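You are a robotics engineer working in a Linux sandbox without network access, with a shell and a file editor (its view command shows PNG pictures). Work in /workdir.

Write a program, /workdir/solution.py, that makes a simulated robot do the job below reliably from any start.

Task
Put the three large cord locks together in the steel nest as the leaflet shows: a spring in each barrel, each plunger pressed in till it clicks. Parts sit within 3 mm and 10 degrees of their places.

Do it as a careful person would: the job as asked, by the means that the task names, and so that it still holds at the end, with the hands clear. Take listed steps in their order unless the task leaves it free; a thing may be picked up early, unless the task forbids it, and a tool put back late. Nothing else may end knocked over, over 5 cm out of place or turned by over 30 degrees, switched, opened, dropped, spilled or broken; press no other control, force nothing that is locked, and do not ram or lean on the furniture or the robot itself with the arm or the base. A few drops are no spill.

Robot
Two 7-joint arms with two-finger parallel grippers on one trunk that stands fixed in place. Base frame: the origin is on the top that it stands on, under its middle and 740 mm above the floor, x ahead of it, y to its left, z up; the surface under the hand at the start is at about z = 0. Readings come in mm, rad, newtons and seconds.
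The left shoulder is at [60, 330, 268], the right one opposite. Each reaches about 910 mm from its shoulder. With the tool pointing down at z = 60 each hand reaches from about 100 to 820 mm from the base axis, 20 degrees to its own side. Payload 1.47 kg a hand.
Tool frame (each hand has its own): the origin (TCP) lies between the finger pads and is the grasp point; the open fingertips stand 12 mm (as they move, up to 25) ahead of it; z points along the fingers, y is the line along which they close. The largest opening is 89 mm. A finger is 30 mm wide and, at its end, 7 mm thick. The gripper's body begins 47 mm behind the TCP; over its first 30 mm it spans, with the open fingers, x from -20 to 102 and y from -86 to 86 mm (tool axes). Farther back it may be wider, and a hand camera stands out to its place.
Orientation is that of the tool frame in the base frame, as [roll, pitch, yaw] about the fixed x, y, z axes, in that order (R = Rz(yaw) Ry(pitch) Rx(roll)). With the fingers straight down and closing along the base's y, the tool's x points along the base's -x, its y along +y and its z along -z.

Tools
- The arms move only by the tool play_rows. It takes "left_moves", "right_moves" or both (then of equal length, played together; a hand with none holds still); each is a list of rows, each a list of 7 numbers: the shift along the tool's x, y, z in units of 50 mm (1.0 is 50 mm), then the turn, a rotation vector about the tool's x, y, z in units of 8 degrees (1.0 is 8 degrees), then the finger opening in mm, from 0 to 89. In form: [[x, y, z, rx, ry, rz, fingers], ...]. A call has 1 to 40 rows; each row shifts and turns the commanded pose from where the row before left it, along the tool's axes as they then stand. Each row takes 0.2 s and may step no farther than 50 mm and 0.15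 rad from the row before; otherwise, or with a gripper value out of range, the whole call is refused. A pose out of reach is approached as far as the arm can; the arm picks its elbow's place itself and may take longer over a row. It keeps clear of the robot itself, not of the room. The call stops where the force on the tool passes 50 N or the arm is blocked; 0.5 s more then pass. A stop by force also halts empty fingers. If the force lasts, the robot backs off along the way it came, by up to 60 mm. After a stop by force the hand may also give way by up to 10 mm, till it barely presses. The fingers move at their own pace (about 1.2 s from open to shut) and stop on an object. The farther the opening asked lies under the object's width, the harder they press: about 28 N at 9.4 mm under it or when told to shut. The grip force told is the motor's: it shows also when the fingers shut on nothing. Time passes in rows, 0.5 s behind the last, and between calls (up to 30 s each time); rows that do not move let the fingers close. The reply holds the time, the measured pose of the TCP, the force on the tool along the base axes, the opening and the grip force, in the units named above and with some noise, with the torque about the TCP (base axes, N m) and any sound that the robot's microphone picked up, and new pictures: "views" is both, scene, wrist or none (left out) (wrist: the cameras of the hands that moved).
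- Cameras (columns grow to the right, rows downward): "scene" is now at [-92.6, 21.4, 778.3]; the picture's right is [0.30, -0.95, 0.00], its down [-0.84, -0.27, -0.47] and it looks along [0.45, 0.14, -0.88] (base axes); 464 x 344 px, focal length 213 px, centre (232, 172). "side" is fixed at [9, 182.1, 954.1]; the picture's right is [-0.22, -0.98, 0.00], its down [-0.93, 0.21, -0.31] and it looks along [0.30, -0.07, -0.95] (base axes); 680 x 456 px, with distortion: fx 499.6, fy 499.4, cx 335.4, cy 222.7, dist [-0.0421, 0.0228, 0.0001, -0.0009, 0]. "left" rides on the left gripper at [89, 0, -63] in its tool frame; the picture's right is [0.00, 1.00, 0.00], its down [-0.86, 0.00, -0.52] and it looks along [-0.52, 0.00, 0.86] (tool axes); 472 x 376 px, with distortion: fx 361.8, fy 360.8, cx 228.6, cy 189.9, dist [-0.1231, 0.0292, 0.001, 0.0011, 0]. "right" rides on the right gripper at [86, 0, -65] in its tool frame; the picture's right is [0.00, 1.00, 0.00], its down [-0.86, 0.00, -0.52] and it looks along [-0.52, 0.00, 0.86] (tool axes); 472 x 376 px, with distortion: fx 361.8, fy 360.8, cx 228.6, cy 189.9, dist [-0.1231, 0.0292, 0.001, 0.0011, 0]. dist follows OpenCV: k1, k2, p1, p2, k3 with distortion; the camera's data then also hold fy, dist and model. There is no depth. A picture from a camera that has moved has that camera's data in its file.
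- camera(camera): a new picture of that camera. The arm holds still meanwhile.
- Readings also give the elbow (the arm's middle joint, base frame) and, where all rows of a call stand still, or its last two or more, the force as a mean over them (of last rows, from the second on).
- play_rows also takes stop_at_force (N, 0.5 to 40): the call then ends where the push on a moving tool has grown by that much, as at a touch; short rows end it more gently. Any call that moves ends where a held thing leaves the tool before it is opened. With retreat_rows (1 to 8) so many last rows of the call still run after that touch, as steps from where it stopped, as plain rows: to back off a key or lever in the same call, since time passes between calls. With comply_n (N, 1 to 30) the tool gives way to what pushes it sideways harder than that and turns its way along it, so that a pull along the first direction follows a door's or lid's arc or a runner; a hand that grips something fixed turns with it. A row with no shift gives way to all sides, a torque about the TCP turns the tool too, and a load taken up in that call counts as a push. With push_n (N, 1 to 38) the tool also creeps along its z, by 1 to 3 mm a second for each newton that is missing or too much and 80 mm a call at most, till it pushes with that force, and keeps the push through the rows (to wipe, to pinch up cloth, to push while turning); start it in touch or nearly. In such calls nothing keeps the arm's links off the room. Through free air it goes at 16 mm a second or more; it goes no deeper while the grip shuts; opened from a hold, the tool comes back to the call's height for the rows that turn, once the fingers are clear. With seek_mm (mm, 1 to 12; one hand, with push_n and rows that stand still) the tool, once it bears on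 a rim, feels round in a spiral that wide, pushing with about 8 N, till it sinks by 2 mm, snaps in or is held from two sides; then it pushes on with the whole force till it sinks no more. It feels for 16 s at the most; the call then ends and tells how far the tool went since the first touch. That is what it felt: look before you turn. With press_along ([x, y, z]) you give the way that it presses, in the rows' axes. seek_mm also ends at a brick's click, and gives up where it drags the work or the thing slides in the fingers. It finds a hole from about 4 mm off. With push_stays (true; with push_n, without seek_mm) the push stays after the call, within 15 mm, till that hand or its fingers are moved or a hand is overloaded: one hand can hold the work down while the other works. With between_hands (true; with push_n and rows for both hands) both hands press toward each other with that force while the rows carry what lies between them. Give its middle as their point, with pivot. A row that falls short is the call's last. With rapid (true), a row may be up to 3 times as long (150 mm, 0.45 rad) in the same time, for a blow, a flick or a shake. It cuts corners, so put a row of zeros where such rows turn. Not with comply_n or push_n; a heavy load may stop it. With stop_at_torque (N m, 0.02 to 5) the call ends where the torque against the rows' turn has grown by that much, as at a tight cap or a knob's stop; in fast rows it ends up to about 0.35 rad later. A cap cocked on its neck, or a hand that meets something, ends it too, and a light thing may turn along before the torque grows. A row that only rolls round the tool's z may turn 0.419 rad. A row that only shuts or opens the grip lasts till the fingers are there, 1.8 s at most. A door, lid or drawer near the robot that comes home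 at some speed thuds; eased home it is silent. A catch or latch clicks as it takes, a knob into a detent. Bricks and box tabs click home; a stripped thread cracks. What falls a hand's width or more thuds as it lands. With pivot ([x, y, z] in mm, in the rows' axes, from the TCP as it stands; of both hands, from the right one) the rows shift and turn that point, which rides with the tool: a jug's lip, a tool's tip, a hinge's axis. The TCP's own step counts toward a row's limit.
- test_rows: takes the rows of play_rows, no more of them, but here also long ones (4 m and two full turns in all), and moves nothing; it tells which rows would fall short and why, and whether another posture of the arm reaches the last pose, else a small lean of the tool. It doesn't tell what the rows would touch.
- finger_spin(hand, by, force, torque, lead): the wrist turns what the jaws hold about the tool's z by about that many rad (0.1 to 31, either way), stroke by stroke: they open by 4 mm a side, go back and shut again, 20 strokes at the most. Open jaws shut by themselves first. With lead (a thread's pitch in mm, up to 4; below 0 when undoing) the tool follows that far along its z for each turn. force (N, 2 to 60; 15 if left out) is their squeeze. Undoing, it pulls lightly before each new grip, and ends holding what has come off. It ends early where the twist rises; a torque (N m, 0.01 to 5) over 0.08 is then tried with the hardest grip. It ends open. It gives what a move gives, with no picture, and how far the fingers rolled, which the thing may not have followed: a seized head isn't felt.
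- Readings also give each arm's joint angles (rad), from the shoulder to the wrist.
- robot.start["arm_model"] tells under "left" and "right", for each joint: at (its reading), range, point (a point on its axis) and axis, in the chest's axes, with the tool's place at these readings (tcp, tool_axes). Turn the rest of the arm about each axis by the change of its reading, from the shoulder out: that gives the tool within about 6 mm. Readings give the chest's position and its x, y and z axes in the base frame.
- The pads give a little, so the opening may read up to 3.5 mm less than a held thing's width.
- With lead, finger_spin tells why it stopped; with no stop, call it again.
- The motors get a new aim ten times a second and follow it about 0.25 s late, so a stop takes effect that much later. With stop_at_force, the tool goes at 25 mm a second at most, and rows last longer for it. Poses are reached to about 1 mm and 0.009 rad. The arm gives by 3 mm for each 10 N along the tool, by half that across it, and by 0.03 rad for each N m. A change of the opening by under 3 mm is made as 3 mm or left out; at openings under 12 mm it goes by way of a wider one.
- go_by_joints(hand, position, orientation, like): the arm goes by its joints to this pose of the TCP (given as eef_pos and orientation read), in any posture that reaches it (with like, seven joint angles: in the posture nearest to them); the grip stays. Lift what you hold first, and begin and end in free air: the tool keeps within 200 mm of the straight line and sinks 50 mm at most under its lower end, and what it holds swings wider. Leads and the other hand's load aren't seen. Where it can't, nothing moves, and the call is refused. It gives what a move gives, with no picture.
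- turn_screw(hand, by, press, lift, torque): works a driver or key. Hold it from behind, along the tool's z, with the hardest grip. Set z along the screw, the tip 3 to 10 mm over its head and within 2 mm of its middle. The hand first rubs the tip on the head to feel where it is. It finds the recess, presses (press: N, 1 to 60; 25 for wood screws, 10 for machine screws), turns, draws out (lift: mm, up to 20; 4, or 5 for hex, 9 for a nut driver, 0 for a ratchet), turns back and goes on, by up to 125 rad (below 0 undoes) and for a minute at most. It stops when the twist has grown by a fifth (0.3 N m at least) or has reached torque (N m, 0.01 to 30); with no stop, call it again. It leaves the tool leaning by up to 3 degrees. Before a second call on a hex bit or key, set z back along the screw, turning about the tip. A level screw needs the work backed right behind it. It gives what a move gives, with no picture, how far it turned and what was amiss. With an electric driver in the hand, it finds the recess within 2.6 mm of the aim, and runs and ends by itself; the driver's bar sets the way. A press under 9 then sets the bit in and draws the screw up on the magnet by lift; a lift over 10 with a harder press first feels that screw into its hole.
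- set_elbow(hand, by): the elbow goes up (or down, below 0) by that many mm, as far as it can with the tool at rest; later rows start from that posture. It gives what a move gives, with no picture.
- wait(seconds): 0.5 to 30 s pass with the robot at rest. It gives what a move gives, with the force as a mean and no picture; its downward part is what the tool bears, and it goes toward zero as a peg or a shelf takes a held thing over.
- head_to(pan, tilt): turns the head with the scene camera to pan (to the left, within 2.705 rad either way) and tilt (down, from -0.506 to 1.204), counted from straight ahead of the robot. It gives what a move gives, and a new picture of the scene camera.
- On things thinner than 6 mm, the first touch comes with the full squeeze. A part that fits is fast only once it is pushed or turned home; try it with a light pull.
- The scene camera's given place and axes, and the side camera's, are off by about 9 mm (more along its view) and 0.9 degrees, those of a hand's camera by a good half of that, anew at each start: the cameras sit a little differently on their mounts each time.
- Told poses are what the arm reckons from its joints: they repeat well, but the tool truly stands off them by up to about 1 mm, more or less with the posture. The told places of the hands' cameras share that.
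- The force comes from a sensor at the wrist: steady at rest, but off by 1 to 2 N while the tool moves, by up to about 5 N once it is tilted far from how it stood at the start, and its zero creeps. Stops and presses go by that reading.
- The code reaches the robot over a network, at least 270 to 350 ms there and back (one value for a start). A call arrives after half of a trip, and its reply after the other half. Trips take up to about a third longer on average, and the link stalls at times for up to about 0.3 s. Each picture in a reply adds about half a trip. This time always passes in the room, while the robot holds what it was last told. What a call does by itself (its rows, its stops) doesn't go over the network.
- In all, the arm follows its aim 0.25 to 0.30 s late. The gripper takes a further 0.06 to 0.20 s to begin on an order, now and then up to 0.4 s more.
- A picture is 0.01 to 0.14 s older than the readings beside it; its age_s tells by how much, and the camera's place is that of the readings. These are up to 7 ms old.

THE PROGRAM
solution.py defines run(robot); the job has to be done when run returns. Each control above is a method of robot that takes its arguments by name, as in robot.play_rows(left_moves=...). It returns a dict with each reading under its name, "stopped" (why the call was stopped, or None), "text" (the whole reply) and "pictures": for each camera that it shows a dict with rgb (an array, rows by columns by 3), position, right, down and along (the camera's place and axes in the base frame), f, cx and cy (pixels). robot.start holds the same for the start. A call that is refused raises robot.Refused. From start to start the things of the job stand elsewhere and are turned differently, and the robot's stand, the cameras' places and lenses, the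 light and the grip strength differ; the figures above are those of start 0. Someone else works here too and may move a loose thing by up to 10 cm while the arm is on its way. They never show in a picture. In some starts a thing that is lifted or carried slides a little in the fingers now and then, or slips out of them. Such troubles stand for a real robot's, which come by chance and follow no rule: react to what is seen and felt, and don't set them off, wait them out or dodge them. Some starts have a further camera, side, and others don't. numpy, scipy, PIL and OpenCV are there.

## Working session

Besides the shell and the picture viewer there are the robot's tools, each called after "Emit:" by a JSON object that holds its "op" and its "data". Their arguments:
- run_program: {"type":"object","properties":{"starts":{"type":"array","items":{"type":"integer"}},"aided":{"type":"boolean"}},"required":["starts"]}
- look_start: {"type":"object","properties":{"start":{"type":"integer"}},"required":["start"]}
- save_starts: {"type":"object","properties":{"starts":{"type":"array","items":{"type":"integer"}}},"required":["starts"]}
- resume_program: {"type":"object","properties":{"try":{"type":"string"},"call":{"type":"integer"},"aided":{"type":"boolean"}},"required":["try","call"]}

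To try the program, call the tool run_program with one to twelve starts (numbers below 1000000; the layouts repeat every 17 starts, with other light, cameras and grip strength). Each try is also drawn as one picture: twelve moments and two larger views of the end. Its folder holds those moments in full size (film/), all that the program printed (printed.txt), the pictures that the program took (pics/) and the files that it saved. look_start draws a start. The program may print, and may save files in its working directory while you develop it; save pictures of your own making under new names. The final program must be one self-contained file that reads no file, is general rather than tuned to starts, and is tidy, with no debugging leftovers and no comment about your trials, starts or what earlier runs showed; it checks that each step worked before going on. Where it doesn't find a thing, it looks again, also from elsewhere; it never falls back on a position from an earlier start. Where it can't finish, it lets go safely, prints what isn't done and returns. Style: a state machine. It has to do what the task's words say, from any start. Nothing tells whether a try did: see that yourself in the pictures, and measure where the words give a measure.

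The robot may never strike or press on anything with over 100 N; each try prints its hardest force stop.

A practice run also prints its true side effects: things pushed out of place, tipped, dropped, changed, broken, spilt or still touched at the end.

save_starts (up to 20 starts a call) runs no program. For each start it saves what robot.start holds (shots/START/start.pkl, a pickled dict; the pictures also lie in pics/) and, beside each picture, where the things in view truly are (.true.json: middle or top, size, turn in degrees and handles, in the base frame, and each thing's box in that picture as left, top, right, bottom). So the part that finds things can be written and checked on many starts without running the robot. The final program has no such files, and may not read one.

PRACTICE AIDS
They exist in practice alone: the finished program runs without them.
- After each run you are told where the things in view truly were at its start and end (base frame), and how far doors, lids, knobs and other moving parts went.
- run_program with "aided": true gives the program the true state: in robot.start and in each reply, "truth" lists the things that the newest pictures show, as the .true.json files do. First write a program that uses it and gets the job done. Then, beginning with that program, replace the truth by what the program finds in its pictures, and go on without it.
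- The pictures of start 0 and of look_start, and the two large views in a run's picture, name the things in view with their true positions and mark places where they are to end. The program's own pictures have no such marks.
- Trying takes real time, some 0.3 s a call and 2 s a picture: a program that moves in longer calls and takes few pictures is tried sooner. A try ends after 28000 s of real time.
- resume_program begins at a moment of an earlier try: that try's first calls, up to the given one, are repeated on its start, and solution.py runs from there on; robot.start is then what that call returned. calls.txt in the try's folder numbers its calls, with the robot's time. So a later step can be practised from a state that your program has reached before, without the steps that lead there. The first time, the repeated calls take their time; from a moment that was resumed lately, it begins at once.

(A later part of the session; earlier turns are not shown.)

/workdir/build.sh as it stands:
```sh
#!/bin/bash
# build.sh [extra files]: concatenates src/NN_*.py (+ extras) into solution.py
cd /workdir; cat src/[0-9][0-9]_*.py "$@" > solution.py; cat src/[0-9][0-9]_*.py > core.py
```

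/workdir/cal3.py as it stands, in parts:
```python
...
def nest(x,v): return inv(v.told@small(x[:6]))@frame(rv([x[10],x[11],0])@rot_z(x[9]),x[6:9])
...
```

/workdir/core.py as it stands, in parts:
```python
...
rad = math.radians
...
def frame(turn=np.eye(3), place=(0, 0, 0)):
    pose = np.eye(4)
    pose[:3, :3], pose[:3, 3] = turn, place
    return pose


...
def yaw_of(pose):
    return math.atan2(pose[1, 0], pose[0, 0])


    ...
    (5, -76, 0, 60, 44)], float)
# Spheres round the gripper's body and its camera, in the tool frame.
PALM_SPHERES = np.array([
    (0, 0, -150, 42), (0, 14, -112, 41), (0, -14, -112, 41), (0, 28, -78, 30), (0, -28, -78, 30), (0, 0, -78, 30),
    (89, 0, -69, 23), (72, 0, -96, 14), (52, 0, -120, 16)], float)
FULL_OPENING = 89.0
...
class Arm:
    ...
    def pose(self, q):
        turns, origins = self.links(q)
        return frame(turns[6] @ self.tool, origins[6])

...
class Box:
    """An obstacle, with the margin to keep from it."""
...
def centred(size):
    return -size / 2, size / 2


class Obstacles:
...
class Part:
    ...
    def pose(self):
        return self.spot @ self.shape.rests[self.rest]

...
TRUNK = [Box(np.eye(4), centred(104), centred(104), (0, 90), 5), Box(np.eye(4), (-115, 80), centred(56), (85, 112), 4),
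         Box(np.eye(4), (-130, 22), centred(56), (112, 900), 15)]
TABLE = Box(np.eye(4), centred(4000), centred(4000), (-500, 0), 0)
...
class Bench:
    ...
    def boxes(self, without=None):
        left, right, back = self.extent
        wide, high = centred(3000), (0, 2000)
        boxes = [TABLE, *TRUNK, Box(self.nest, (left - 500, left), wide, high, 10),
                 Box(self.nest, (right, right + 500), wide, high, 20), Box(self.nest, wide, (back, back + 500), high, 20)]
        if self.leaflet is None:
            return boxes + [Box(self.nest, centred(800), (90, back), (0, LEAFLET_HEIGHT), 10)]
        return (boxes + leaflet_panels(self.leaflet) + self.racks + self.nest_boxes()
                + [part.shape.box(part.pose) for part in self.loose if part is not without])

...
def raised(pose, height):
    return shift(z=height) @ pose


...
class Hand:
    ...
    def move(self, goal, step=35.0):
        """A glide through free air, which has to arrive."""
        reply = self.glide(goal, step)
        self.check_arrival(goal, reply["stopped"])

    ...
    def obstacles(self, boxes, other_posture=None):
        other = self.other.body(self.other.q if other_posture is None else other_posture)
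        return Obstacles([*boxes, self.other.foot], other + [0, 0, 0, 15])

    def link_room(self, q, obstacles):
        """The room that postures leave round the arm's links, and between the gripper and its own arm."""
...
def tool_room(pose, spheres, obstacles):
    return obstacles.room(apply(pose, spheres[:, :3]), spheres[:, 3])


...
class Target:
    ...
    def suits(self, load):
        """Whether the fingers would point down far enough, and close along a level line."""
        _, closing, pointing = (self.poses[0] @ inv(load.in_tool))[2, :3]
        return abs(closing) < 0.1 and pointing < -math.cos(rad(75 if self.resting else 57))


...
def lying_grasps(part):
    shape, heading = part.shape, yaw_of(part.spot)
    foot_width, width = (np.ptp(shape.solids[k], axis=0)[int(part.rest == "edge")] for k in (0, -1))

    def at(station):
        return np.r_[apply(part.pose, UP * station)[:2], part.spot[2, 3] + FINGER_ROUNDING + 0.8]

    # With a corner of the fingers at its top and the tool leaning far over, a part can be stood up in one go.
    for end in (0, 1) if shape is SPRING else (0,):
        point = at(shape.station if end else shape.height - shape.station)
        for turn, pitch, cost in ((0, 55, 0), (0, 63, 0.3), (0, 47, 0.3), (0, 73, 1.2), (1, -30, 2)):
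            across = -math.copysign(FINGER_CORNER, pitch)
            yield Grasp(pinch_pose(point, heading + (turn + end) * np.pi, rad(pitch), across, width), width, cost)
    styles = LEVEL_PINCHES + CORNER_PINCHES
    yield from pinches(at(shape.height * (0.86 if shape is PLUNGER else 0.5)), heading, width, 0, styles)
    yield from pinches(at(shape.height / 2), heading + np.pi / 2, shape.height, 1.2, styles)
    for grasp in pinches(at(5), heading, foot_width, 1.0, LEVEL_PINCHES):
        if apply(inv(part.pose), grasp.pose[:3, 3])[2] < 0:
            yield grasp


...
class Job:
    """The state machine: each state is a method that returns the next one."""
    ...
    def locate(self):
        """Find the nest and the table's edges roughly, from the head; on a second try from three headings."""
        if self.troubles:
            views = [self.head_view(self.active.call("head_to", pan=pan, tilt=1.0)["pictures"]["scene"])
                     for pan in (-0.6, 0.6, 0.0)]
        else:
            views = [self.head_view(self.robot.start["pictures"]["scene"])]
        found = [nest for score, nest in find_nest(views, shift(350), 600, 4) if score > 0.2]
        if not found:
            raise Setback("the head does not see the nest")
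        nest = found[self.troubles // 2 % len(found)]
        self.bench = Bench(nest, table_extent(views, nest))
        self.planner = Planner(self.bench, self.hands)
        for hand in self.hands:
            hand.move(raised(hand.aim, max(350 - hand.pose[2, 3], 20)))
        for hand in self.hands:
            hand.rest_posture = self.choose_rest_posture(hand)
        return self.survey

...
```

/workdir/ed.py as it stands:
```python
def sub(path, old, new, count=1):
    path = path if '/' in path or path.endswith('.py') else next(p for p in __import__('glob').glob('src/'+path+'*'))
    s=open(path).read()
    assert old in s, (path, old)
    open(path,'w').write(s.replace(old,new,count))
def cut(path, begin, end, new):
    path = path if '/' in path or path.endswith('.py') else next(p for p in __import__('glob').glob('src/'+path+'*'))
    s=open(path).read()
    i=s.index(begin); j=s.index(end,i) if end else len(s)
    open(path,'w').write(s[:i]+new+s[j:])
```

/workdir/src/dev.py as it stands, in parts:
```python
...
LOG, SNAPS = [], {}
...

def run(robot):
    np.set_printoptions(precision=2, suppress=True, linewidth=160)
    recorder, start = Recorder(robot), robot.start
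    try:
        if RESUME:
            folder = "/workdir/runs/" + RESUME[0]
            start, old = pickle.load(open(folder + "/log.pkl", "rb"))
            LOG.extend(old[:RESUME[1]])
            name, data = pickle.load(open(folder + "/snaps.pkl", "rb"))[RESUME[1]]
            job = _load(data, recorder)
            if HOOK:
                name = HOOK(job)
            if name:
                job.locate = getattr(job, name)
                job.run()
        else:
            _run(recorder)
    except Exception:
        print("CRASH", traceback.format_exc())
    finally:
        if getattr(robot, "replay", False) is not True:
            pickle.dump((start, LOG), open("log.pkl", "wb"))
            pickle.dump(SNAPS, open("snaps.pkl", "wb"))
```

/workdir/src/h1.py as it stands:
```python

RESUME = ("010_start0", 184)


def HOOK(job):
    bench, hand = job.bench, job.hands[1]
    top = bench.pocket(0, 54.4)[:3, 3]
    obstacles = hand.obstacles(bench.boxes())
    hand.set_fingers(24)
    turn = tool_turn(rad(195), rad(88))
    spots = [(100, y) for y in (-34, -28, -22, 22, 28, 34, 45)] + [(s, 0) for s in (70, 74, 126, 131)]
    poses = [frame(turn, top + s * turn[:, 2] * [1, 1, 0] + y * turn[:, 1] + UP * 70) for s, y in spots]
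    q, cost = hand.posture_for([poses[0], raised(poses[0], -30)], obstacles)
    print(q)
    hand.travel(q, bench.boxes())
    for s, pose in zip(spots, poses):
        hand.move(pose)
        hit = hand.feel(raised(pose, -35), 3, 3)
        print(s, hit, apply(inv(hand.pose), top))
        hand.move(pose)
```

```bash
cd /workdir && cat ed.py && python - <<'E'
from ed import *
sub('20','''# Spheres round the gripper's body and its camera, in the tool frame.''','''# Spheres round the gripper's body, its camera and the block on its back, in the tool frame.''')
sub('20','''(89, 0, -69, 23), (72, 0, -96, 14), (52, 0, -120, 16)], float)''','''(89, 0, -69, 23), (72, 0, -96, 14), (52, 0, -120, 16),
    (-47, 10, -88, 10), (-47, -10, -88, 10), (-47, 10, -110, 10), (-47, -10, -110, 10)], float)''')
sub('70','(0, 73, 1.2)','(0, 40, 0.8)')
sub('70','math.cos(rad(75 if self.resting else 57))','math.cos(rad(68 if self.resting else 57))')
E
./build.sh src/dev.py; cat t4all.sh; bash t4all.sh 2>&1 | tail -150 | cut -c1-200 | grep -v "cost [01]\."
```

```text
def sub(path, old, new, count=1):
    path = path if '/' in path or path.endswith('.py') else next(p for p in __import__('glob').glob('src/'+path+'*'))
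    s=open(path).read()
    assert old in s, (path, old)
    open(path,'w').write(s.replace(old,new,count))
def cut(path, begin, end, new):
    path = path if '/' in path or path.endswith('.py') else next(p for p in __import__('glob').glob('src/'+path+'*'))
    s=open(path).read()
    i=s.index(begin); j=s.index(end,i) if end else len(s)
    open(path,'w').write(s[:i]+new+s[j:])
(python3 t4.py 0 1 2 3 4 5 6 7 8 > /tmp/a.txt 2>&1 & python3 t4.py 9 10 11 12 13 14 15 16 > /tmp/b.txt 2>&1; wait); cat /tmp/a.txt /tmp/b.txt | awk '/rest/{print substr($0,1,3), $NF; next} {c=0; for(i=1;i<=NF;i++) if($i=="cost") c=$(i+1); if(c>2.4||/NONE|STAGED|rror/) print}'
0 l 8
1 l 7
   plunger (flat) at (346, -219) left cost 2.6 grasp 0.9 w 18 tilt 20 STAGED plunger (flat) at (168, -205) 1.0 3.2s
   plunger (flat) at (216, -55) left cost 3.5 grasp 0.9 w 18 tilt 20 STAGED plunger (flat) at (168, -205) 1.2 3.2s
2 l 9
   plunger (flat) at (374, -286) right cost 3.8 grasp 2.0 w 18 tilt 45  0.2s
   plunger (flat) at (607, -268) right cost 2.7 grasp 2.0 w 18 tilt 45  0.2s
   plunger (flat) at (273, -120) left cost 2.0 grasp 0.1 w 18 tilt 0 STAGED plunger (flat) at (313, -217) 1.0 2.3s
3 l 9
   plunger (flat) at (387, -264) right cost 2.5 grasp 0.8 w 18 tilt 40  0.1s
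   plunger (flat) at (326, -156) right cost 3.2 grasp 0.0 w 18 tilt 55  0.1s
4 l 7
   plunger (flat) at (201, -160) left cost 3.4 grasp 2.1 w 30 tilt 20 STAGED plunger (flat) at (168, -175) 1.1 3.4s
   plunger (flat) at (191, -271) right cost 5.4 grasp 2.5 w 30 tilt 32 STAGED plunger (flat) at (168, -205) 1.2 3.2s
5 l 8
   barrel (upright) at (194, 271) left cost 2.5 grasp 0.0 w 15 tilt 0  0.5s
   plunger (flat) at (300, 125) left cost 2.7 grasp 1.4 w 12 tilt 0 STAGED plunger (flat) at (348, 125) 0.9 1.6s
6 l 9
   plunger (flat) at (468, -98) right cost 2.9 grasp 0.8 w 18 tilt 40  0.1s
   plunger (flat) at (355, -23) right cost 3.0 grasp 0.8 w 18 tilt 40  0.1s
7 l 8
   plunger (flat) at (245, 163) left cost 2.7 grasp 0.8 w 18 tilt 40  0.3s
8 l 9
9 l 8
   plunger (flat) at (442, -129) right cost 3.5 grasp 1.3 w 18 tilt 40  0.2s
   plunger (flat) at (471, -81) left cost 2.6 grasp 0.8 w 18 tilt 40  0.1s
10  9
   barrel (upright) at (108, 26) right cost 3.1 grasp 2.5 w 20 tilt 15  0.1s
   spring (upright) at (443, -218) right cost 2.9 grasp 2.5 w 8 tilt 0  0.2s
   plunger (flat) at (282, -94) left cost 3.3 grasp 1.4 w 12 tilt 0 STAGED plunger (flat) at (313, -217) 1.4 2.3s
11  9
   plunger (flat) at (178, -20) left cost 2.5 grasp 0.3 w 18 tilt 47  0.2s
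12  8
   spring (upright) at (449, -154) right cost 3.6 grasp 3.2 w 8 tilt 0  0.2s
   plunger (flat) at (323, 67) right cost 3.0 grasp 1.8 w 30 tilt 0 STAGED plunger (flat) at (268, 125) 0.9 2.0s
13  7
14  8
15  9
   barrel (edge) at (249, -1) right cost 2.2 grasp 0.1 w 15 tilt 0 STAGED barrel (edge) at (271, -175) 1.2 4.1s
   plunger (flat) at (340, -222) right cost 3.7 grasp 0.8 w 18 tilt 40  0.2s
16  9
   plunger (flat) at (367, -325) right cost 4.0 grasp 0.1 w 18 tilt 0 STAGED plunger (flat) at (218, -225) 1.5 2.6s
```

Emit:
{"op": "run_program", "data": {"starts": [3,4,5,10,12,15], "aided": true}}

```text
start 3: the program ran to its end; ended at 125 s after 65 calls; force stops 0; side effects: none; picture: runs/014_start3/film.png
truly, at the start (base frame, mm): large lock barrel middle [261.0, -151.0, 18.0], turned -155.0 degrees; large lock spring middle [481.0, -383.0, 7.0], turned 108.0 degrees; large lock barrel middle [379.0, -41.0, 18.0], turned -158.0 degrees; large lock spring middle [502.0, -151.0, 7.0], turned 25.0 degrees; large lock barrel middle [454.0, -146.0, 18.0], turned 154.0 degrees; large lock spring middle [654.0, -272.0, 7.0], turned 32.0 degrees; large lock plunger middle [378.0, -347.0, 6.0], turned -147.0 degrees; large lock plunger middle [387.0, -264.0, 6.0], turned -152.0 degrees; large lock plunger middle [326.0, -156.0, 6.0], turned -33.0 degrees; leaflet middle [569.0, 26.0, 133.0], turned -44.0 degrees; barrel rack middle [250.0, -12.0, 9.0], turned -45.0 degrees; plunger rack middle [518.0, -281.0, 9.0], turned -45.0 degrees
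truly, at the end (base frame, mm): large lock barrel middle [261.0, -151.0, 18.0], turned -155.0 degrees; large lock spring middle [481.0, -383.0, 7.0], turned 108.0 degrees; large lock barrel middle [379.0, -41.0, 18.0], turned -158.0 degrees; large lock spring middle [502.0, -151.0, 7.0], turned 25.0 degrees; large lock barrel middle [454.0, -146.0, 18.0], turned 154.0 degrees; large lock spring middle [654.0, -272.0, 7.0], turned 32.0 degrees; large lock plunger middle [378.0, -347.0, 6.0], turned -147.0 degrees; large lock plunger middle [387.0, -264.0, 6.0], turned -152.0 degrees; large lock plunger middle [326.0, -156.0, 6.0], turned -33.0 degrees; leaflet middle [569.0, 26.0, 133.0], turned -44.0 degrees
== locate call 0 t=0
== survey call 2 t=3
Setback in survey: no free way for the left arm
== recover call 2 t=3
== locate call 2 t=3
== survey call 7 t=12
Setback in survey: no free way for the left arm
== recover call 7 t=12
== locate call 7 t=12
== survey call 12 t=21
Setback in survey: no free way for the left arm
== recover call 12 t=21
== locate call 12 t=21
== survey call 17 t=31
Setback in survey: no free way for the left arm
== recover call 17 t=31
== locate call 17 t=31
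== survey call 22 t=41
Setback in survey: no hand can look at (-32, -378)
== recover call 22 t=41
== locate call 22 t=41
== survey call 27 t=50
Setback in survey: no hand can look at (-32, -378)
== recover call 27 t=50
== locate call 27 t=50
== survey call 32 t=59
Setback in survey: no free way for the left arm
== recover call 32 t=59
== locate call 32 t=59
== survey call 37 t=70
Setback in survey: no free way for the left arm
== recover call 37 t=70
== locate call 37 t=70
Setback in locate: the left hand did not arrive: it fell short
== recover call 41 t=78
== locate call 41 t=78
Setback in locate: the left hand did not arrive: it fell short
== recover call 45 t=86
== locate call 45 t=86
Setback in locate: the left hand did not arrive: it fell short
== recover call 49 t=94
== locate call 49 t=94
Setback in locate: the left hand did not arrive: it fell short
== recover call 53 t=102
== locate call 53 t=102
Setback in locate: the left hand did not arrive: it fell short
== recover call 57 t=110
== locate call 57 t=110
Setback in locate: the left hand did not arrive: it fell short
== recover call 61 t=117
== locate call 61 t=117
Setback in locate: the left hand did not arrive: it fell short
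== give_up call 65 t=125
Setback in give_up: no free way for the left arm
Not done: cord lock 1 has no barrel, no spring, no plunger.
Not done: cord lock 2 has no barrel, no spring, no plunger.
Not done: cord lock 3 has no barrel, no spring, no plunger.

start 4: the program ran to its end; ended at 571 s after 317 calls; force stops 0; side effects: none; picture: runs/014_start4/film.png
truly, at the start (base frame, mm): large lock barrel middle [356.0, -184.0, 18.0], turned -87.0 degrees; large lock barrel middle [181.0, 124.0, 18.0], turned -179.0 degrees; large lock barrel middle [163.0, -186.0, 18.0], turned -164.0 degrees; large lock spring middle [308.0, -251.0, 7.0], turned -126.0 degrees; large lock plunger middle [208.0, -10.0, 6.0], turned -180.0 degrees; large lock plunger middle [201.0, -160.0, 6.0], turned 171.0 degrees; large lock plunger middle [191.0, -271.0, 6.0], turned -113.0 degrees; leaflet middle [494.0, -207.0, 133.0], turned -94.0 degrees; barrel rack middle [268.0, 15.0, 9.0], turned -90.0 degrees; plunger rack middle [268.0, -365.0, 9.0], turned -90.0 degrees
truly, at the end (base frame, mm): large lock barrel middle [258.0, -175.0, 24.0], turned -90.0 degrees; large lock barrel middle [258.0, -217.0, 24.0], turned 90.0 degrees; large lock barrel middle [258.0, -133.0, 24.0], turned -90.0 degrees; large lock plunger middle [258.0, -133.0, 40.0], turned -89.0 degrees; large lock plunger middle [258.0, -175.0, 40.0], turned -91.0 degrees; large lock plunger middle [258.0, -217.0, 40.0], turned -89.0 degrees
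t=350
load 0.86 [-0.64  0.16 -0.11] [-0.35 -0.47  0.21] 18.0
nest [ 0.96  0.92 -0.46]
== insert call 196 t=360
insert False [-0.01 -0.47  1.34] [ 0.2  0.2 -0.1]
== check_seat call 202 t=370
seat 1.2 1.0
== press call 203 t=370
   lean [ 0.7  -0.68  1.34] [0.  0.5 4.8] None
   lean [ 1.   -1.38  0.94] [-0.7  2.4 11.2] None
   lean [ 0.9  -1.38  0.84] [-0.8  3.2 16.1] None
   lean [ 1.   -1.38  0.74] [-1.3  4.2 21.2] None
   lean [ 1.1  -1.28  0.44] [-1.2  5.8 27.8] None
   [call 214 heard: snap]
   lean [ 0.7  -1.08 -0.46] [-1.1  5.9 31.1] snap
pressed 56.4 54.3 True
== approach call 216 t=391 left plunger (flat) at (202, -160) cost 3.5/2.1 tilt 20 STAGED pocket 1
== take call 219 t=399
grip 31.3 0.3 [ 0.22 -0.38 -0.35] [ 0.   0.1 -0.1]
== carry call 225 t=412
== set_down call 227 t=413
set down at [0.25 0.17 0.3 ]
== approach call 232 t=423 left plunger (flat) at (169, -175) cost 1.1/0.0 tilt 55 pocket 1
== take call 238 t=432
grip 18.0 0.7 [ 1.07 -0.22  0.5 ] [ 0.4  0.3 -0.3]
== carry call 244 t=445
load 0.88 [-0.38 -0.04  0.06] [0.08 0.06 0.21] 18.0
nest [-0.27  0.7  -0.91]
== insert call 247 t=450
insert False [ 0.58  0.92 -0.09] [ 0.3  0.  -0.1]
== check_seat call 253 t=461
seat 1.5 1.0
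== press call 254 t=461
   lean [ 0.13 -0.8   1.29] [-0.3  0.6  4.8] None
   lean [ 0.63 -1.3   1.09] [-0.8  2.1 11. ] None
   lean [ 0.83 -1.6   0.99] [-1.2  2.8 15.4] None
   lean [ 0.93 -1.6   0.89] [-1.   3.5 19.8] None
   [call 264 heard: snap]
   lean [ 1.03 -0.6  -0.01] [-0.5  4.5 24.7] snap
pressed 56.4 54.7 True
== approach call 266 t=479 left plunger (flat) at (193, -272) cost 3.9/2.5 tilt 32 STAGED pocket 2
== take call 269 t=486
grip 31.3 0.4 [-0.01 -0.67 -0.66] [ 0.   0.  -0.1]
== carry call 275 t=498
== set_down call 279 t=503
set down at [ 0.53 -0.05  0.36]
== approach call 284 t=514 left plunger (flat) at (169, -205) cost 1.1/0.0 tilt 55 pocket 2
== take call 288 t=520
grip 18.0 0.9 [0.91 0.3  0.27] [ 0.1 -0.1 -0.3]
== carry call 294 t=532
load 0.86 [-0.77  0.04 -0.07] [-0.09 -0.75 -0.04] 18.0
nest [-0.67  1.1  -0.41]
== insert call 297 t=537
insert False [ 0.12 -0.59  0.03] [ 0.  -0.2 -0.2]
== check_seat call 303 t=548
seat 1.2 1.0
== press call 304 t=548
   lean [ 0.48 -0.88  1.27] [0.2 0.3 4. ] None
   lean [ 0.68 -1.28  0.97] [0.1 1.4 9.5] None
   lean [ 1.08 -1.28  0.57] [-0.1  2.  13.8] None
   [call 313 heard: snap]
   lean [ 0.68 -1.38 -0.03] [-0.4  4.  17.8] snap
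pressed 56.2 54.7 True
== finish call 315 t=565
All three cord locks are together.

start 5: the program ran to its end; ended at 494 s after 282 calls; force stops 0; side effects: none; picture: runs/014_start5/film.png
truly, at the start (base frame, mm): large lock barrel middle [252.0, 440.0, 18.0], turned -104.0 degrees; large lock spring middle [191.0, -83.0, 7.0], turned 96.0 degrees; large lock barrel middle [194.0, 271.0, 18.0], turned 84.0 degrees; large lock spring middle [322.0, 198.0, 7.0], turned 51.0 degrees; large lock barrel middle [447.0, 341.0, 18.0], turned -33.0 degrees; large lock plunger middle [300.0, 125.0, 6.0], turned -26.0 degrees; large lock plunger middle [194.0, 83.0, 6.0], turned -59.0 degrees; large lock plunger middle [166.0, -40.0, 6.0], turned 170.0 degrees; leaflet middle [506.0, 95.0, 133.0], turned -92.0 degrees; plunger rack middle [268.0, -65.0, 9.0], turned -90.0 degrees; barrel rack middle [268.0, 315.0, 9.0], turned -90.0 degrees
truly, at the end (base frame, mm): large lock barrel middle [258.0, 83.0, 24.0], turned 90.0 degrees; large lock spring middle [259.0, 124.0, 17.0], turned -173.0 degrees; large lock barrel middle [258.0, 125.0, 24.0], turned 90.0 degrees; large lock barrel middle [258.0, 167.0, 24.0], turned -90.0 degrees; large lock plunger middle [258.0, 125.0, 40.0], turned -90.0 degrees; large lock plunger middle [258.0, 83.0, 40.0], turned -89.0 degrees; large lock plunger middle [258.0, 167.0, 40.0], turned -90.0 degrees; plunger rack middle [268.0, -65.0, 9.0], turned -90.0 degrees
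t=268
load 0.78 [-0.04 -0.03 -0.07] [0.07 0.1  0.05] 18.0
nest [-0.24  0.3  -0.1 ]
== insert call 158 t=276
insert True [-0.05  0.41 13.84] [-0.3  0.  -0.1]
   leaned [-0.05  0.51 11.54] [ 0.  -0.3  0.2]
insert True [0.45 0.43 5.54] [0.4 0.4 0. ]
   leaned [-0.05  0.63  4.14] [0.4 1.2 1.6]
insert False [-0.11  0.65  0.64] [ 0.9 -0.1  0.5]
== check_seat call 170 t=293
seat 1.5 1.0
== press call 171 t=293
   lean [ 1.12 -0.47  1.01] [-0.6  0.1  6.8] None
   lean [ 1.02 -1.07  0.61] [-0.8  0.9 12.8] None
   [call 179 heard: snap]
   lean [ 1.82 -1.17 -0.39] [-2.3  3.3 21.2] snap
pressed 56.4 54.4 True
== approach call 181 t=309 left plunger (flat) at (300, 125) cost 3.1/1.8 tilt 0 STAGED pocket 1
== take call 184 t=315
grip 31.2 0.2 [ 0.16 -0.09 -0.05] [-0.2  0.   0.1]
== carry call 190 t=328
== set_down call 193 t=333
set down at [ 0.57 -0.21 -0.05]
== approach call 198 t=343 left plunger (flat) at (348, 125) cost 1.0/0.0 tilt 55 pocket 1
== take call 202 t=348
grip 18.0 1.1 [ 1.13  0.14 -0.29] [0.3 0.2 0.7]
== carry call 208 t=361
load 0.91 [-0.01  0.01  0.01] [-0.05  0.24 -0.47] 18.0
nest [0.02 0.52 0.41]
== insert call 210 t=366
insert False [-0.05  0.68 -0.12] [ 0.  -0.1  0. ]
== check_seat call 216 t=377
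seat 1.6 1.0
== press call 217 t=377
   lean [ 0.95 -0.71  0.91] [-0.1  0.4  6.7] None
   lean [ 1.15 -1.31  0.61] [-0.1  1.6 13. ] None
   [call 225 heard: snap]
   lean [ 1.25 -1.11 -0.59] [-0.5  2.8 20.3] snap
pressed 55.9 54.2 True
== search call 227 t=393
== approach call 230 t=398 left plunger (edge) at (195, 82) cost 2.1/0.0 tilt 0 STAGED pocket 2
== approach call 233 t=409 left plunger (flat) at (194, 83) cost 0.7/0.0 tilt 0 STAGED pocket 2
== take call 236 t=414
grip 18.0 0.5 [ 0.3   0.17 -0.6 ] [-0.7  0.  -0.1]
== carry call 242 t=427
== set_down call 245 t=430
set down at [0.16 0.26 0.1 ]
== approach call 250 t=440 left plunger (flat) at (348, 125) cost 0.6/0.0 tilt 55 pocket 2
== take call 254 t=445
grip 18.0 1.3 [ 1.12  0.42 -0.31] [-0.2  0.   0.1]
== carry call 260 t=457
load 0.95 [-0.1  -0.06  0.06] [ 0.12  0.16 -0.04] 18.0
nest [ 0.63 -0.03  0.35]
== insert call 263 t=462
insert False [ 0.08  0.28 -0.04] [-0.2 -0.3  0.2]
== check_seat call 269 t=473
seat 1.4 1.0
== press call 270 t=473
   lean [ 0.37 -1.03  1.05] [0.1 1.2 5.8] None
   lean [ 1.27 -1.23  0.85] [-0.8  2.1 12.1] None
   [call 278 heard: snap]
   lean [ 1.47 -1.03 -0.25] [-1.7  2.8 19.2] snap
pressed 56.4 54.5 True
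== finish call 280 t=489
All three cord locks are together.

start 10: the program ran to its end; ended at 128 s after 68 calls; force stops 0; side effects: none; picture: runs/014_start10/film.png
truly, at the start (base frame, mm): large lock barrel middle [409.0, -68.0, 18.0], turned -3.0 degrees; large lock spring middle [643.0, -332.0, 7.0], turned 154.0 degrees; large lock barrel middle [315.0, -248.0, 18.0], turned 66.0 degrees; large lock spring middle [443.0, -218.0, 7.0], turned 120.0 degrees; large lock barrel middle [108.0, 26.0, 18.0], turned 76.0 degrees; large lock spring middle [573.0, -243.0, 7.0], turned 136.0 degrees; large lock plunger middle [500.0, -146.0, 6.0], turned 0.0 degrees; large lock plunger middle [282.0, -94.0, 6.0], turned 92.0 degrees; large lock plunger middle [434.0, -377.0, 6.0], turned 52.0 degrees; leaflet middle [597.0, 9.0, 133.0], turned -46.0 degrees; plunger rack middle [518.0, -281.0, 9.0], turned -45.0 degrees; barrel rack middle [250.0, -12.0, 9.0], turned -45.0 degrees
truly, at the end (base frame, mm): large lock barrel middle [409.0, -68.0, 18.0], turned -3.0 degrees; large lock spring middle [643.0, -332.0, 7.0], turned 154.0 degrees; large lock barrel middle [315.0, -248.0, 18.0], turned 66.0 degrees; large lock spring middle [443.0, -218.0, 7.0], turned 120.0 degrees; large lock barrel middle [108.0, 26.0, 18.0], turned 76.0 degrees; large lock spring middle [573.0, -243.0, 7.0], turned 136.0 degrees; large lock plunger middle [500.0, -146.0, 6.0], turned 0.0 degrees; large lock plunger middle [282.0, -94.0, 6.0], turned 92.0 degrees; large lock plunger middle [434.0, -377.0, 6.0], turned 52.0 degrees; plunger rack middle [518.0, -281.0, 9.0], turned -45.0 degrees
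== locate call 0 t=0
== survey call 2 t=3
Setback in survey: no free way for the left arm
== recover call 2 t=3
== locate call 2 t=3
== survey call 7 t=12
Setback in survey: no free way for the left arm
== recover call 7 t=12
== locate call 7 t=12
== survey call 12 t=21
Setback in survey: no hand can look at (617, 296)
== recover call 12 t=21
== locate call 12 t=21
== survey call 17 t=30
Setback in survey: no hand can look at (617, 296)
== recover call 17 t=30
== locate call 17 t=30
== survey call 22 t=39
Setback in survey: no hand can look at (1106, -595)
== recover call 22 t=39
== locate call 22 t=39
== survey call 27 t=48
Setback in survey: no hand can look at (1106, -595)
== recover call 27 t=48
== locate call 27 t=48
== survey call 32 t=57
Setback in survey: no free way for the left arm
== recover call 32 t=57
== locate call 32 t=57
== survey call 37 t=67
Setback in survey: no free way for the left arm
== recover call 37 t=67
== locate call 37 t=67
== survey call 42 t=76
Setback in survey: no hand can look at (617, 296)
== recover call 42 t=76
== locate call 42 t=76
Setback in locate: the left hand did not arrive: it fell short
== recover call 46 t=84
== locate call 46 t=84
Setback in locate: the left hand did not arrive: it fell short
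== recover call 50 t=92
== locate call 50 t=92
Setback in locate: the left hand did not arrive: it fell short
== recover call 54 t=100
== locate call 54 t=100
Setback in locate: the left hand did not arrive: it fell short
== recover call 58 t=107
== locate call 58 t=107
Setback in locate: the left hand did not arrive: it fell short
== recover call 62 t=115
== locate call 62 t=115
Setback in locate: the left hand did not arrive: it fell short
== give_up call 66 t=123
Not done: cord lock 1 has no barrel, no spring, no plunger.
Not done: cord lock 2 has no barrel, no spring, no plunger.
Not done: cord lock 3 has no barrel, no spring, no plunger.

start 12: the program ran to its end; ended at 455 s after 254 calls; force stops 0; side effects: none; picture: runs/014_start12/film.png
truly, at the start (base frame, mm): large lock barrel middle [499.0, 457.0, 18.0], turned -131.0 degrees; large lock barrel middle [307.0, 337.0, 18.0], turned 116.0 degrees; large lock spring middle [435.0, -197.0, 7.0], turned 166.0 degrees; large lock barrel middle [281.0, 125.0, 18.0], turned 144.0 degrees; large lock spring middle [449.0, -154.0, 7.0], turned 166.0 degrees; large lock plunger middle [457.0, 206.0, 6.0], turned 42.0 degrees; large lock plunger middle [323.0, 67.0, 6.0], turned 9.0 degrees; large lock plunger middle [438.0, 130.0, 6.0], turned 37.0 degrees; leaflet middle [608.0, 82.0, 133.0], turned -92.0 degrees; barrel rack middle [368.0, 315.0, 9.0], turned -90.0 degrees; plunger rack middle [410.0, -89.0, 9.0], turned -67.0 degrees
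truly, at the end (base frame, mm): large lock barrel middle [358.0, 83.0, 24.0], turned 90.0 degrees; large lock barrel middle [358.0, 125.0, 24.0], turned 90.0 degrees; large lock barrel middle [358.0, 167.0, 24.0], turned 90.0 degrees; large lock plunger middle [358.0, 83.0, 40.0], turned 93.0 degrees; large lock plunger middle [358.0, 125.0, 40.0], turned 89.0 degrees; large lock plunger middle [358.0, 167.0, 40.0], turned -85.0 degrees; plunger rack middle [410.0, -89.0, 9.0], turned -67.0 degrees
7.9
nest [0.63 0.05 0.24]
== insert call 139 t=249
insert False [ 0.53 -0.04 -0.17] [ 0.7  0.5 -0.9]
== check_seat call 145 t=259
seat 1.3 1.0
== press call 146 t=259
   lean [ 0.85 -0.35  1.23] [-0.3  1.1  5.9] None
   lean [ 1.55 -0.75  1.13] [-0.7  1.5 12.4] None
   lean [ 2.05 -0.85  0.83] [-2.1  2.4 20.4] None
   lean [ 2.15 -0.85  0.53] [-2.4  2.9 25.9] None
   [call 156 heard: snap]
   lean [ 2.55 -0.75 -0.37] [-4.4  3.7 33.1] snap
pressed 56.4 54.4 True
== approach call 158 t=278 left plunger (flat) at (323, 67) cost 3.0/1.8 tilt 0 STAGED pocket 1
== take call 161 t=284
grip 31.1 -0.0 [0.25 0.01 0.05] [0.4 0.1 0. ]
== carry call 167 t=297
== set_down call 169 t=299
set down at [ 0.15 -0.17 -0.15]
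== approach call 174 t=309 right plunger (flat) at (268, 125) cost 1.6/0.3 tilt 47 pocket 1
== take call 179 t=319
grip 17.9 1.6 [ 0.28  0.08 -2.12] [ 0.3  0.3 -0.1]
== carry call 185 t=332
load 0.72 [-0.02  0.01 -0.02] [-0.11 -0.17 -0.39] 17.9
nest [ 0.14 -0.34  0.4 ]
== insert call 188 t=337
insert False [-0.37 -0.9   0.14] [0.3 0.1 0. ]
== check_seat call 194 t=348
seat 2.3 0.68
== press call 195 t=348
   lean [0.35 0.83 1.26] [-0.3 -0.8  4.6] None
   lean [0.95 1.03 1.06] [-0.6 -2.1 10.7] None
   lean [1.15 1.03 0.96] [-1.5 -2.7 15.2] None
   lean [1.35 1.13 0.76] [-1.3 -3.8 19.6] None
   lean [1.45 1.03 0.56] [-2.  -4.8 25.5] None
   [call 206 heard: snap]
   lean [ 1.15  0.73 -0.54] [-1.3 -5.2 28.8] snap
pressed 56.2 54.2 True
== approach call 208 t=368 right plunger (flat) at (458, 207) cost 1.0/0.0 tilt 0 STAGED pocket 2
== take call 211 t=374
grip 17.9 0.7 [-0.08  0.19 -0.7 ] [0.2 0.3 0.1]
== carry call 217 t=387
   [call 218 stopped: stopped (right hand): the held thing left the tool; the commanded pose is now the measured one]
Setback in carry: the plunger has slipped out
== recover call 218 t=388
== approach call 222 t=394 left plunger (flat) at (437, 137) cost 1.7/0.0 tilt 55 pocket 2
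== take call 227 t=406
grip 17.9 1.2 [1.28 0.36 0.11] [0.7 0.4 0.6]
== carry call 233 t=419
load 0.82 [-0.5 -0.  -0.4] [ 0.05 -0.34  0.55] 17.9
nest [-0.06 -1.11  0.33]
== insert call 236 t=423
insert False [ 0.67 -0.95 -0.53] [-0.2 -0.1  0.1]
== check_seat call 242 t=435
seat 1.0 1.0
== press call 243 t=435
   lean [ 0.8  -0.52  0.86] [-0.2  0.5  5.2] None
   lean [ 1.   -0.62  0.56] [-1.1  1.8 11.7] None
   [call 251 heard: snap]
   lean [ 1.7  -0.62 -0.54] [-1.8  2.9 17.8] snap
pressed 56.0 54.2 True
== finish call 253 t=451
All three cord locks are together.

start 15: the program ran to its end; ended at 129 s after 68 calls; force stops 0; side effects: none; picture: runs/014_start15/film.png
truly, at the start (base frame, mm): large lock barrel middle [249.0, -1.0, 10.0], turned 38.0 degrees; large lock spring middle [351.0, -80.0, 7.0], turned 168.0 degrees; large lock barrel middle [409.0, -100.0, 18.0], turned -48.0 degrees; large lock spring middle [482.0, -111.0, 7.0], turned -13.0 degrees; large lock barrel middle [445.0, -143.0, 18.0], turned -122.0 degrees; large lock spring middle [494.0, -396.0, 7.0], turned 34.0 degrees; large lock plunger middle [593.0, -228.0, 6.0], turned 123.0 degrees; large lock plunger middle [543.0, -172.0, 6.0], turned -111.0 degrees; large lock plunger middle [340.0, -222.0, 6.0], turned -94.0 degrees; plunger rack middle [518.0, -281.0, 9.0], turned -45.0 degrees; barrel rack middle [286.0, 40.0, 9.0], turned -49.0 degrees; leaflet middle [616.0, -28.0, 133.0], turned -48.0 degrees
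truly, at the end (base frame, mm): large lock barrel middle [249.0, -1.0, 10.0], turned 38.0 degrees; large lock spring middle [351.0, -80.0, 7.0], turned 168.0 degrees; large lock barrel middle [409.0, -100.0, 18.0], turned -48.0 degrees; large lock spring middle [482.0, -111.0, 7.0], turned -13.0 degrees; large lock barrel middle [445.0, -143.0, 18.0], turned -122.0 degrees; large lock spring middle [494.0, -396.0, 7.0], turned 34.0 degrees; large lock plunger middle [593.0, -228.0, 6.0], turned 123.0 degrees; large lock plunger middle [543.0, -172.0, 6.0], turned -111.0 degrees; large lock plunger middle [340.0, -222.0, 6.0], turned -94.0 degrees
== locate call 0 t=0
== survey call 2 t=3
Setback in survey: no free way for the left arm
== recover call 2 t=3
== locate call 2 t=3
== survey call 7 t=12
Setback in survey: no free way for the left arm
== recover call 7 t=12
== locate call 7 t=12
== survey call 12 t=22
Setback in survey: no free way for the left arm
== recover call 12 t=22
== locate call 12 t=22
== survey call 17 t=31
Setback in survey: no free way for the left arm
== recover call 17 t=31
== locate call 17 t=31
== survey call 22 t=40
Setback in survey: no hand can look at (-53, -388)
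== recover call 22 t=40
== locate call 22 t=40
== survey call 27 t=49
Setback in survey: no hand can look at (-53, -388)
== recover call 27 t=49
== locate call 27 t=49
== survey call 32 t=58
Setback in survey: no free way for the left arm
== recover call 32 t=58
== locate call 32 t=58
== survey call 37 t=68
Setback in survey: no free way for the left arm
== recover call 37 t=68
== locate call 37 t=68
== survey call 42 t=77
Setback in survey: no free way for the left arm
== recover call 42 t=77
== locate call 42 t=77
== survey call 47 t=87
Setback in survey: no free way for the left arm
== recover call 47 t=87
== locate call 47 t=87
== survey call 52 t=98
Setback in survey: no hand can look at (-36, -378)
== recover call 52 t=98
== locate call 52 t=98
Setback in locate: the left hand did not arrive: it fell short
== recover call 56 t=106
== locate call 56 t=106
Setback in locate: the left hand did not arrive: it fell short
== recover call 60 t=113
== locate call 60 t=113
Setback in locate: the left hand did not arrive: it fell short
== recover call 64 t=121
== locate call 64 t=121
Setback in locate: the left hand did not arrive: it fell short
== give_up call 68 t=128
Setback in give_up: no free way for the left arm
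Not done: cord lock 1 has no barrel, no spring, no plunger.
Not done: cord lock 2 has no barrel, no spring, no plunger.
Not done: cord lock 3 has no barrel, no spring, no plunger.
```

```bash
cd /workdir && cat > t12.py <<'E'
import sys,pickle,numpy as np
from core import *
import core
np.set_printoptions(precision=2,suppress=True,linewidth=200)
class End(BaseException): pass
for run_ in sys.argv[1:]:
    start,log=pickle.load(open(f'runs/{run_}/log.pkl','rb'))
    class Fake:
        class Refused(Exception): pass
        def __init__(s): s.start=start; s.i=0
        def __getattr__(s,name):
            def call(**a):
                s.i+=1; return log[s.i-1][2]
            return call
    job=Job(Fake()); job.locate()
    print(run_,job.bench.extent,job.bench.nest[:3,3],np.degrees(yaw_of(job.bench.nest)))
    for h in job.hands:
        print(h.side,'q',h.q,'rest',h.rest_posture,h.pose[:3,3],h.arm.pose(h.rest_posture)[:3,3])
        for k,b in enumerate(job.bench.boxes()):
            o=Obstacles([b]); print('  ',k,round(h.link_room(h.q,o)),round(tool_room(h.pose,h.spheres,o)),'|',round(h.link_room(h.rest_posture,o)),round(tool_room(h.arm.pose(h.rest_posture),h.spheres,o)))
        o=h.obstacles([TABLE]); print('   other',round(h.link_room(h.q,o)),round(tool_room(h.pose,h.spheres,o)),'|',round(h.link_room(h.rest_posture,o)),round(tool_room(h.arm.pose(h.rest_posture),h.spheres,o)))
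E
python t12.py 014_start3 010_start2
```

```text
014_start3 (np.int64(-620), np.int64(630), np.int64(400)) [ 374. -164.    0.] -44.00000000000001
left q [ 0.5   0.19  0.24  1.46 -0.04  1.49 -2.4 ] rest [-1.2  -0.77  0.75  1.61  0.57  2.07 -2.3 ] [462.8 -13.5 350.2] [370.3  217.13 480.  ]
   0 118 338 | 83 468
   1 118 428 | 83 490
   2 118 394 | 83 468
   3 118 310 | 54 288
   4 8 478 | 3 256
   5 118 582 | 83 791
   6 77 140 | 42 47
   7 79 63 | 17 193
   other 118 278 | 83 390
right q [-1.21 -0.4   0.61  2.    0.23  1.48  2.49] rest [-0.35 -0.36  0.    1.66  0.    1.84  1.64] [ 409.6 -492.7  352.1] [ 370.3  -442.87  480.  ]
   0 119 340 | 99 468
   1 119 573 | 99 586
   2 119 565 | 99 576
   3 119 510 | 99 444
   4 119 773 | 99 715
   5 119 287 | 99 333
   6 119 521 | 99 522
   7 119 257 | 99 322
   other 119 291 | 99 310
010_start2 (np.int64(-620), np.int64(640), np.int64(400)) [ 402. -160.    0.] -44.00000000000001
left q [ 0.26  0.35  0.46  1.28 -0.15  1.55 -2.44] rest [ 0.26  0.35  0.46  1.28 -0.15  1.55 -2.44] [522.5   8.9 349.8] [521.79   8.82 349.33]
   0 115 338 | 115 337
   1 115 472 | 115 471
   2 115 437 | 115 436
   3 115 370 | 115 369
   4 10 488 | 10 488
   5 115 582 | 115 582
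   6 59 105 | 59 105
   7 72 63 | 72 62
   other 115 270 | 115 269
right q [-0.98 -0.42  0.55  2.03  0.22  1.48  2.64] rest [-0.29 -0.36 -0.04  1.66 -0.02  1.84  1.66] [ 419.8 -436.8  350.4] [ 370.23 -442.74  480.  ]
   0 119 338 | 99 468
   1 119 542 | 99 586
   2 119 531 | 99 575
   3 119 470 | 99 444
   4 119 724 | 99 697
   5 119 347 | 99 360
   6 119 496 | 99 544
   7 119 232 | 99 340
   other 119 270 | 99 348
```

```bash
cd /workdir && python - <<'E'
from ed import *
cut('50','''        left, right, back = self.extent
        wide, high''','''        if self.leaflet is None''','''        """All obstacles. The table stands in a corner, with walls behind it and at its right end."""
        _, right, back = self.extent
        wide, high = centred(3000), (0, 2000)
        boxes = [TABLE, *TRUNK, Box(self.nest, (right, right + 500), wide, high, 20),
                 Box(self.nest, wide, (back, back + 500), high, 20)]
''')
sub('80','''            hand.move(raised(hand.aim, max(350 - hand.pose[2, 3], 20)))
''','''            if hand.pose[2, 3] < 340:
                hand.move(raised(hand.aim, 350 - hand.pose[2, 3]))
''')
sub('src/dev.py','''def run(robot):
    np.set''','''_print = print
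_TRACE = []


def print(*what, **_):
    text = " ".join(map(str, what))
    _TRACE.append(text)
    if RESUME or getattr(print, "loud", False) or text.startswith(("Setback", "CRASH", "Not done", "All three", "No ", "Passed")):
        _print(f"[{len(LOG)}]", text, flush=True)


def run(robot):
    print.loud = getattr(robot, "replay", False) is True
    np.set''')
sub('src/dev.py','''            pickle.dump(SNAPS,''','''            open("trace.txt", "w").write("\\n".join(_TRACE) + "\\n")
            pickle.dump(SNAPS,''')
E
./build.sh src/dev.py; python t12.py 014_start3 014_start10 014_start15 | grep rest; grep -h "^load" runs/014*/printed.txt | sort -k2 -n | head -50
```

```text
left q [ 0.5   0.19  0.24  1.46 -0.04  1.49 -2.4 ] rest [ 0.35 -0.63 -0.    1.85 -0.    1.92 -1.64] [462.8 -13.5 350.2] [285.73 247.92 480.  ]
right q [-1.21 -0.4   0.61  2.    0.23  1.48  2.49] rest [-0.35 -0.36  0.    1.66  0.    1.84  1.64] [ 409.6 -492.7  352.1] [ 370.3  -442.87  480.  ]
left q [ 0.43  0.08  0.22  1.59 -0.02  1.47 -2.49] rest [-0.04 -0.63  0.02  1.85  0.01  1.92 -1.66] [461.3  30.9 349.7] [300.2 330.1 480. ]
right q [-1.25 -0.4   0.67  1.99  0.24  1.48  2.5 ] rest [-0.35 -0.36  0.    1.66  0.    1.84  1.64] [ 418.2 -485.1  350.5] [ 370.3  -442.77  480.  ]
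left q [ 0.62 -0.13  0.1   1.83  0.01  1.44 -2.43] rest [ 0.31 -0.63  0.02  1.85  0.01  1.92 -1.66] [389.7  37.5 349.9] [285.49 247.94 480.  ]
right q [ 1.72 -0.94 -1.13  1.71 -0.86  1.83 -2.61] rest [-0.21 -0.37 -0.1   1.66 -0.04  1.84 -1.6 ] [ 508.7 -393.4  350.6] [ 370.33 -442.84  480.  ]
load 0.3 [ 0.09 -0.    0.09] [ 0.01  0.02 -0.06] 8.1
load 0.35 [0.08 0.01 0.07] [-0.02  0.05 -0.12] 8.1
load 0.4 [-0.26  0.   -0.24] [ 0.   -0.12  0.1 ] 8.1
load 0.45 [-0.04 -0.03 -0.07] [ 0.   -0.02  0.1 ] 8.1
load 0.45 [0.18 0.02 0.14] [-0.06  0.11  0.16] 8.1
load 0.55 [0.16 0.01 0.1 ] [ 0.    0.12 -0.11] 8.1
load 0.7 [-0.3   0.02 -0.22] [-0.07 -0.17  0.17] 8.1
load 0.72 [-0.02  0.01 -0.02] [-0.11 -0.17 -0.39] 17.9
load 0.73 [-0.38 -0.08 -0.28] [0.15 0.57 0.  ] 14.9
load 0.76 [-0.42 -0.12  0.29] [ 0.11 -0.25  0.28] 14.9
load 0.77 [-0.55  0.02  0.04] [-0.04 -0.2  -0.06] 14.9
load 0.78 [-0.04 -0.03 -0.07] [0.07 0.1  0.05] 18.0
load 0.8 [-0.45  0.19 -0.52] [-0.01 -0.49 -0.91] 8.1
load 0.82 [-0.46 -0.18 -0.36] [ 0.27 -0.29  0.25] 14.8
load 0.82 [-0.5 -0.  -0.4] [ 0.05 -0.34  0.55] 17.9
load 0.82 [-1.48  0.19 -1.33] [-0.27  0.02  0.18] 14.8
load 0.84 [-0.01 -0.14 -0.05] [0.24 0.14 0.37] 14.8
load 0.85 [ 0.08  0.14 -0.21] [-0.    0.25  0.5 ] 8.1
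load 0.86 [-0.64  0.16 -0.11] [-0.35 -0.47  0.21] 18.0
load 0.86 [-0.77  0.04 -0.07] [-0.09 -0.75 -0.04] 18.0
load 0.87 [-0.2   0.1  -0.07] [-0.26 -0.19 -0.03] 14.7
load 0.88 [-0.38 -0.04  0.06] [0.08 0.06 0.21] 18.0
load 0.89 [-0.08  0.04  0.09] [-0.05 -0.12 -0.09] 14.7
load 0.9 [0.05 0.22 0.05] [-0.39 -0.08 -0.17] 14.7
load 0.91 [-0.01  0.01  0.01] [-0.05  0.24 -0.47] 18.0
load 0.95 [-0.1  -0.06  0.06] [ 0.12  0.16 -0.04] 18.0
load 0.97 [-0.26 -0.22  0.5 ] [ 0.27 -0.71 -0.79] 17.9
```

```bash
cd /workdir && grep -h -B4 -A1 "leaned" runs/014*/printed.txt | cut -c1-120; grep -h "Setback" runs/014_start{4,5,12}/printed.txt; SRC=runs/014_start5/solution.py python replay.py 014_start5 150 171 1.4 3 | tail -1
```

```text
load 0.82 [-1.48  0.19 -1.33] [-0.27  0.02  0.18] 14.8
nest [ 1.52  0.23 -0.37]
== insert call 67 t=126
insert True [-1.34  0.36  9.52] [-0.3  0.4  0.2]
   leaned [-1.64  0.16  6.52] [-1.8 -0.6 -0.8]
insert True [-1.22  0.3  -0.38] [-0.8  1.1 -0.7]
--
load 0.76 [-0.42 -0.12  0.29] [ 0.11 -0.25  0.28] 14.9
nest [0.   0.05 0.09]
== insert call 90 t=183
insert True [-0.29  0.05 10.17] [-0.2  0.2 -0.2]
   leaned [-0.19 -0.05  7.07] [-1.7 -0.3  0.5]
insert True [ 0.29 -0.03 -0.33] [0.2 0.1 0.3]
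--
load 0.9 [0.05 0.22 0.05] [-0.39 -0.08 -0.17] 14.7
nest [ 0.15  0.29 -0.22]
== insert call 35 t=65
insert True [-0.01 -0.18 10.51] [-0.4 -0.2  0. ]
   leaned [ 0.19 -0.28  8.21] [1.8 0.1 0.5]
insert True [-0.33 -0.12 -0.19] [-0.3  0.3  0.4]
--
load 0.78 [-0.04 -0.03 -0.07] [0.07 0.1  0.05] 18.0
nest [-0.24  0.3  -0.1 ]
== insert call 158 t=276
insert True [-0.05  0.41 13.84] [-0.3  0.  -0.1]
   leaned [-0.05  0.51 11.54] [ 0.  -0.3  0.2]
insert True [0.45 0.43 5.54] [0.4 0.4 0. ]
   leaned [-0.05  0.63  4.14] [0.4 1.2 1.6]
insert False [-0.11  0.65  0.64] [ 0.9 -0.1  0.5]
Setback in survey: no free way for the left arm
Setback in survey: no free way for the left arm
Setback in survey: no hand can look at (38, -329)
Setback in survey: the nest or the leaflet does not show
Setback in survey: no hand can look at (38, -325)
Setback in survey: the nest or the leaflet does not show
Setback in carry: the barrel cannot be brought to its place
Setback in carry: the plunger has slipped out
3 pictures
```

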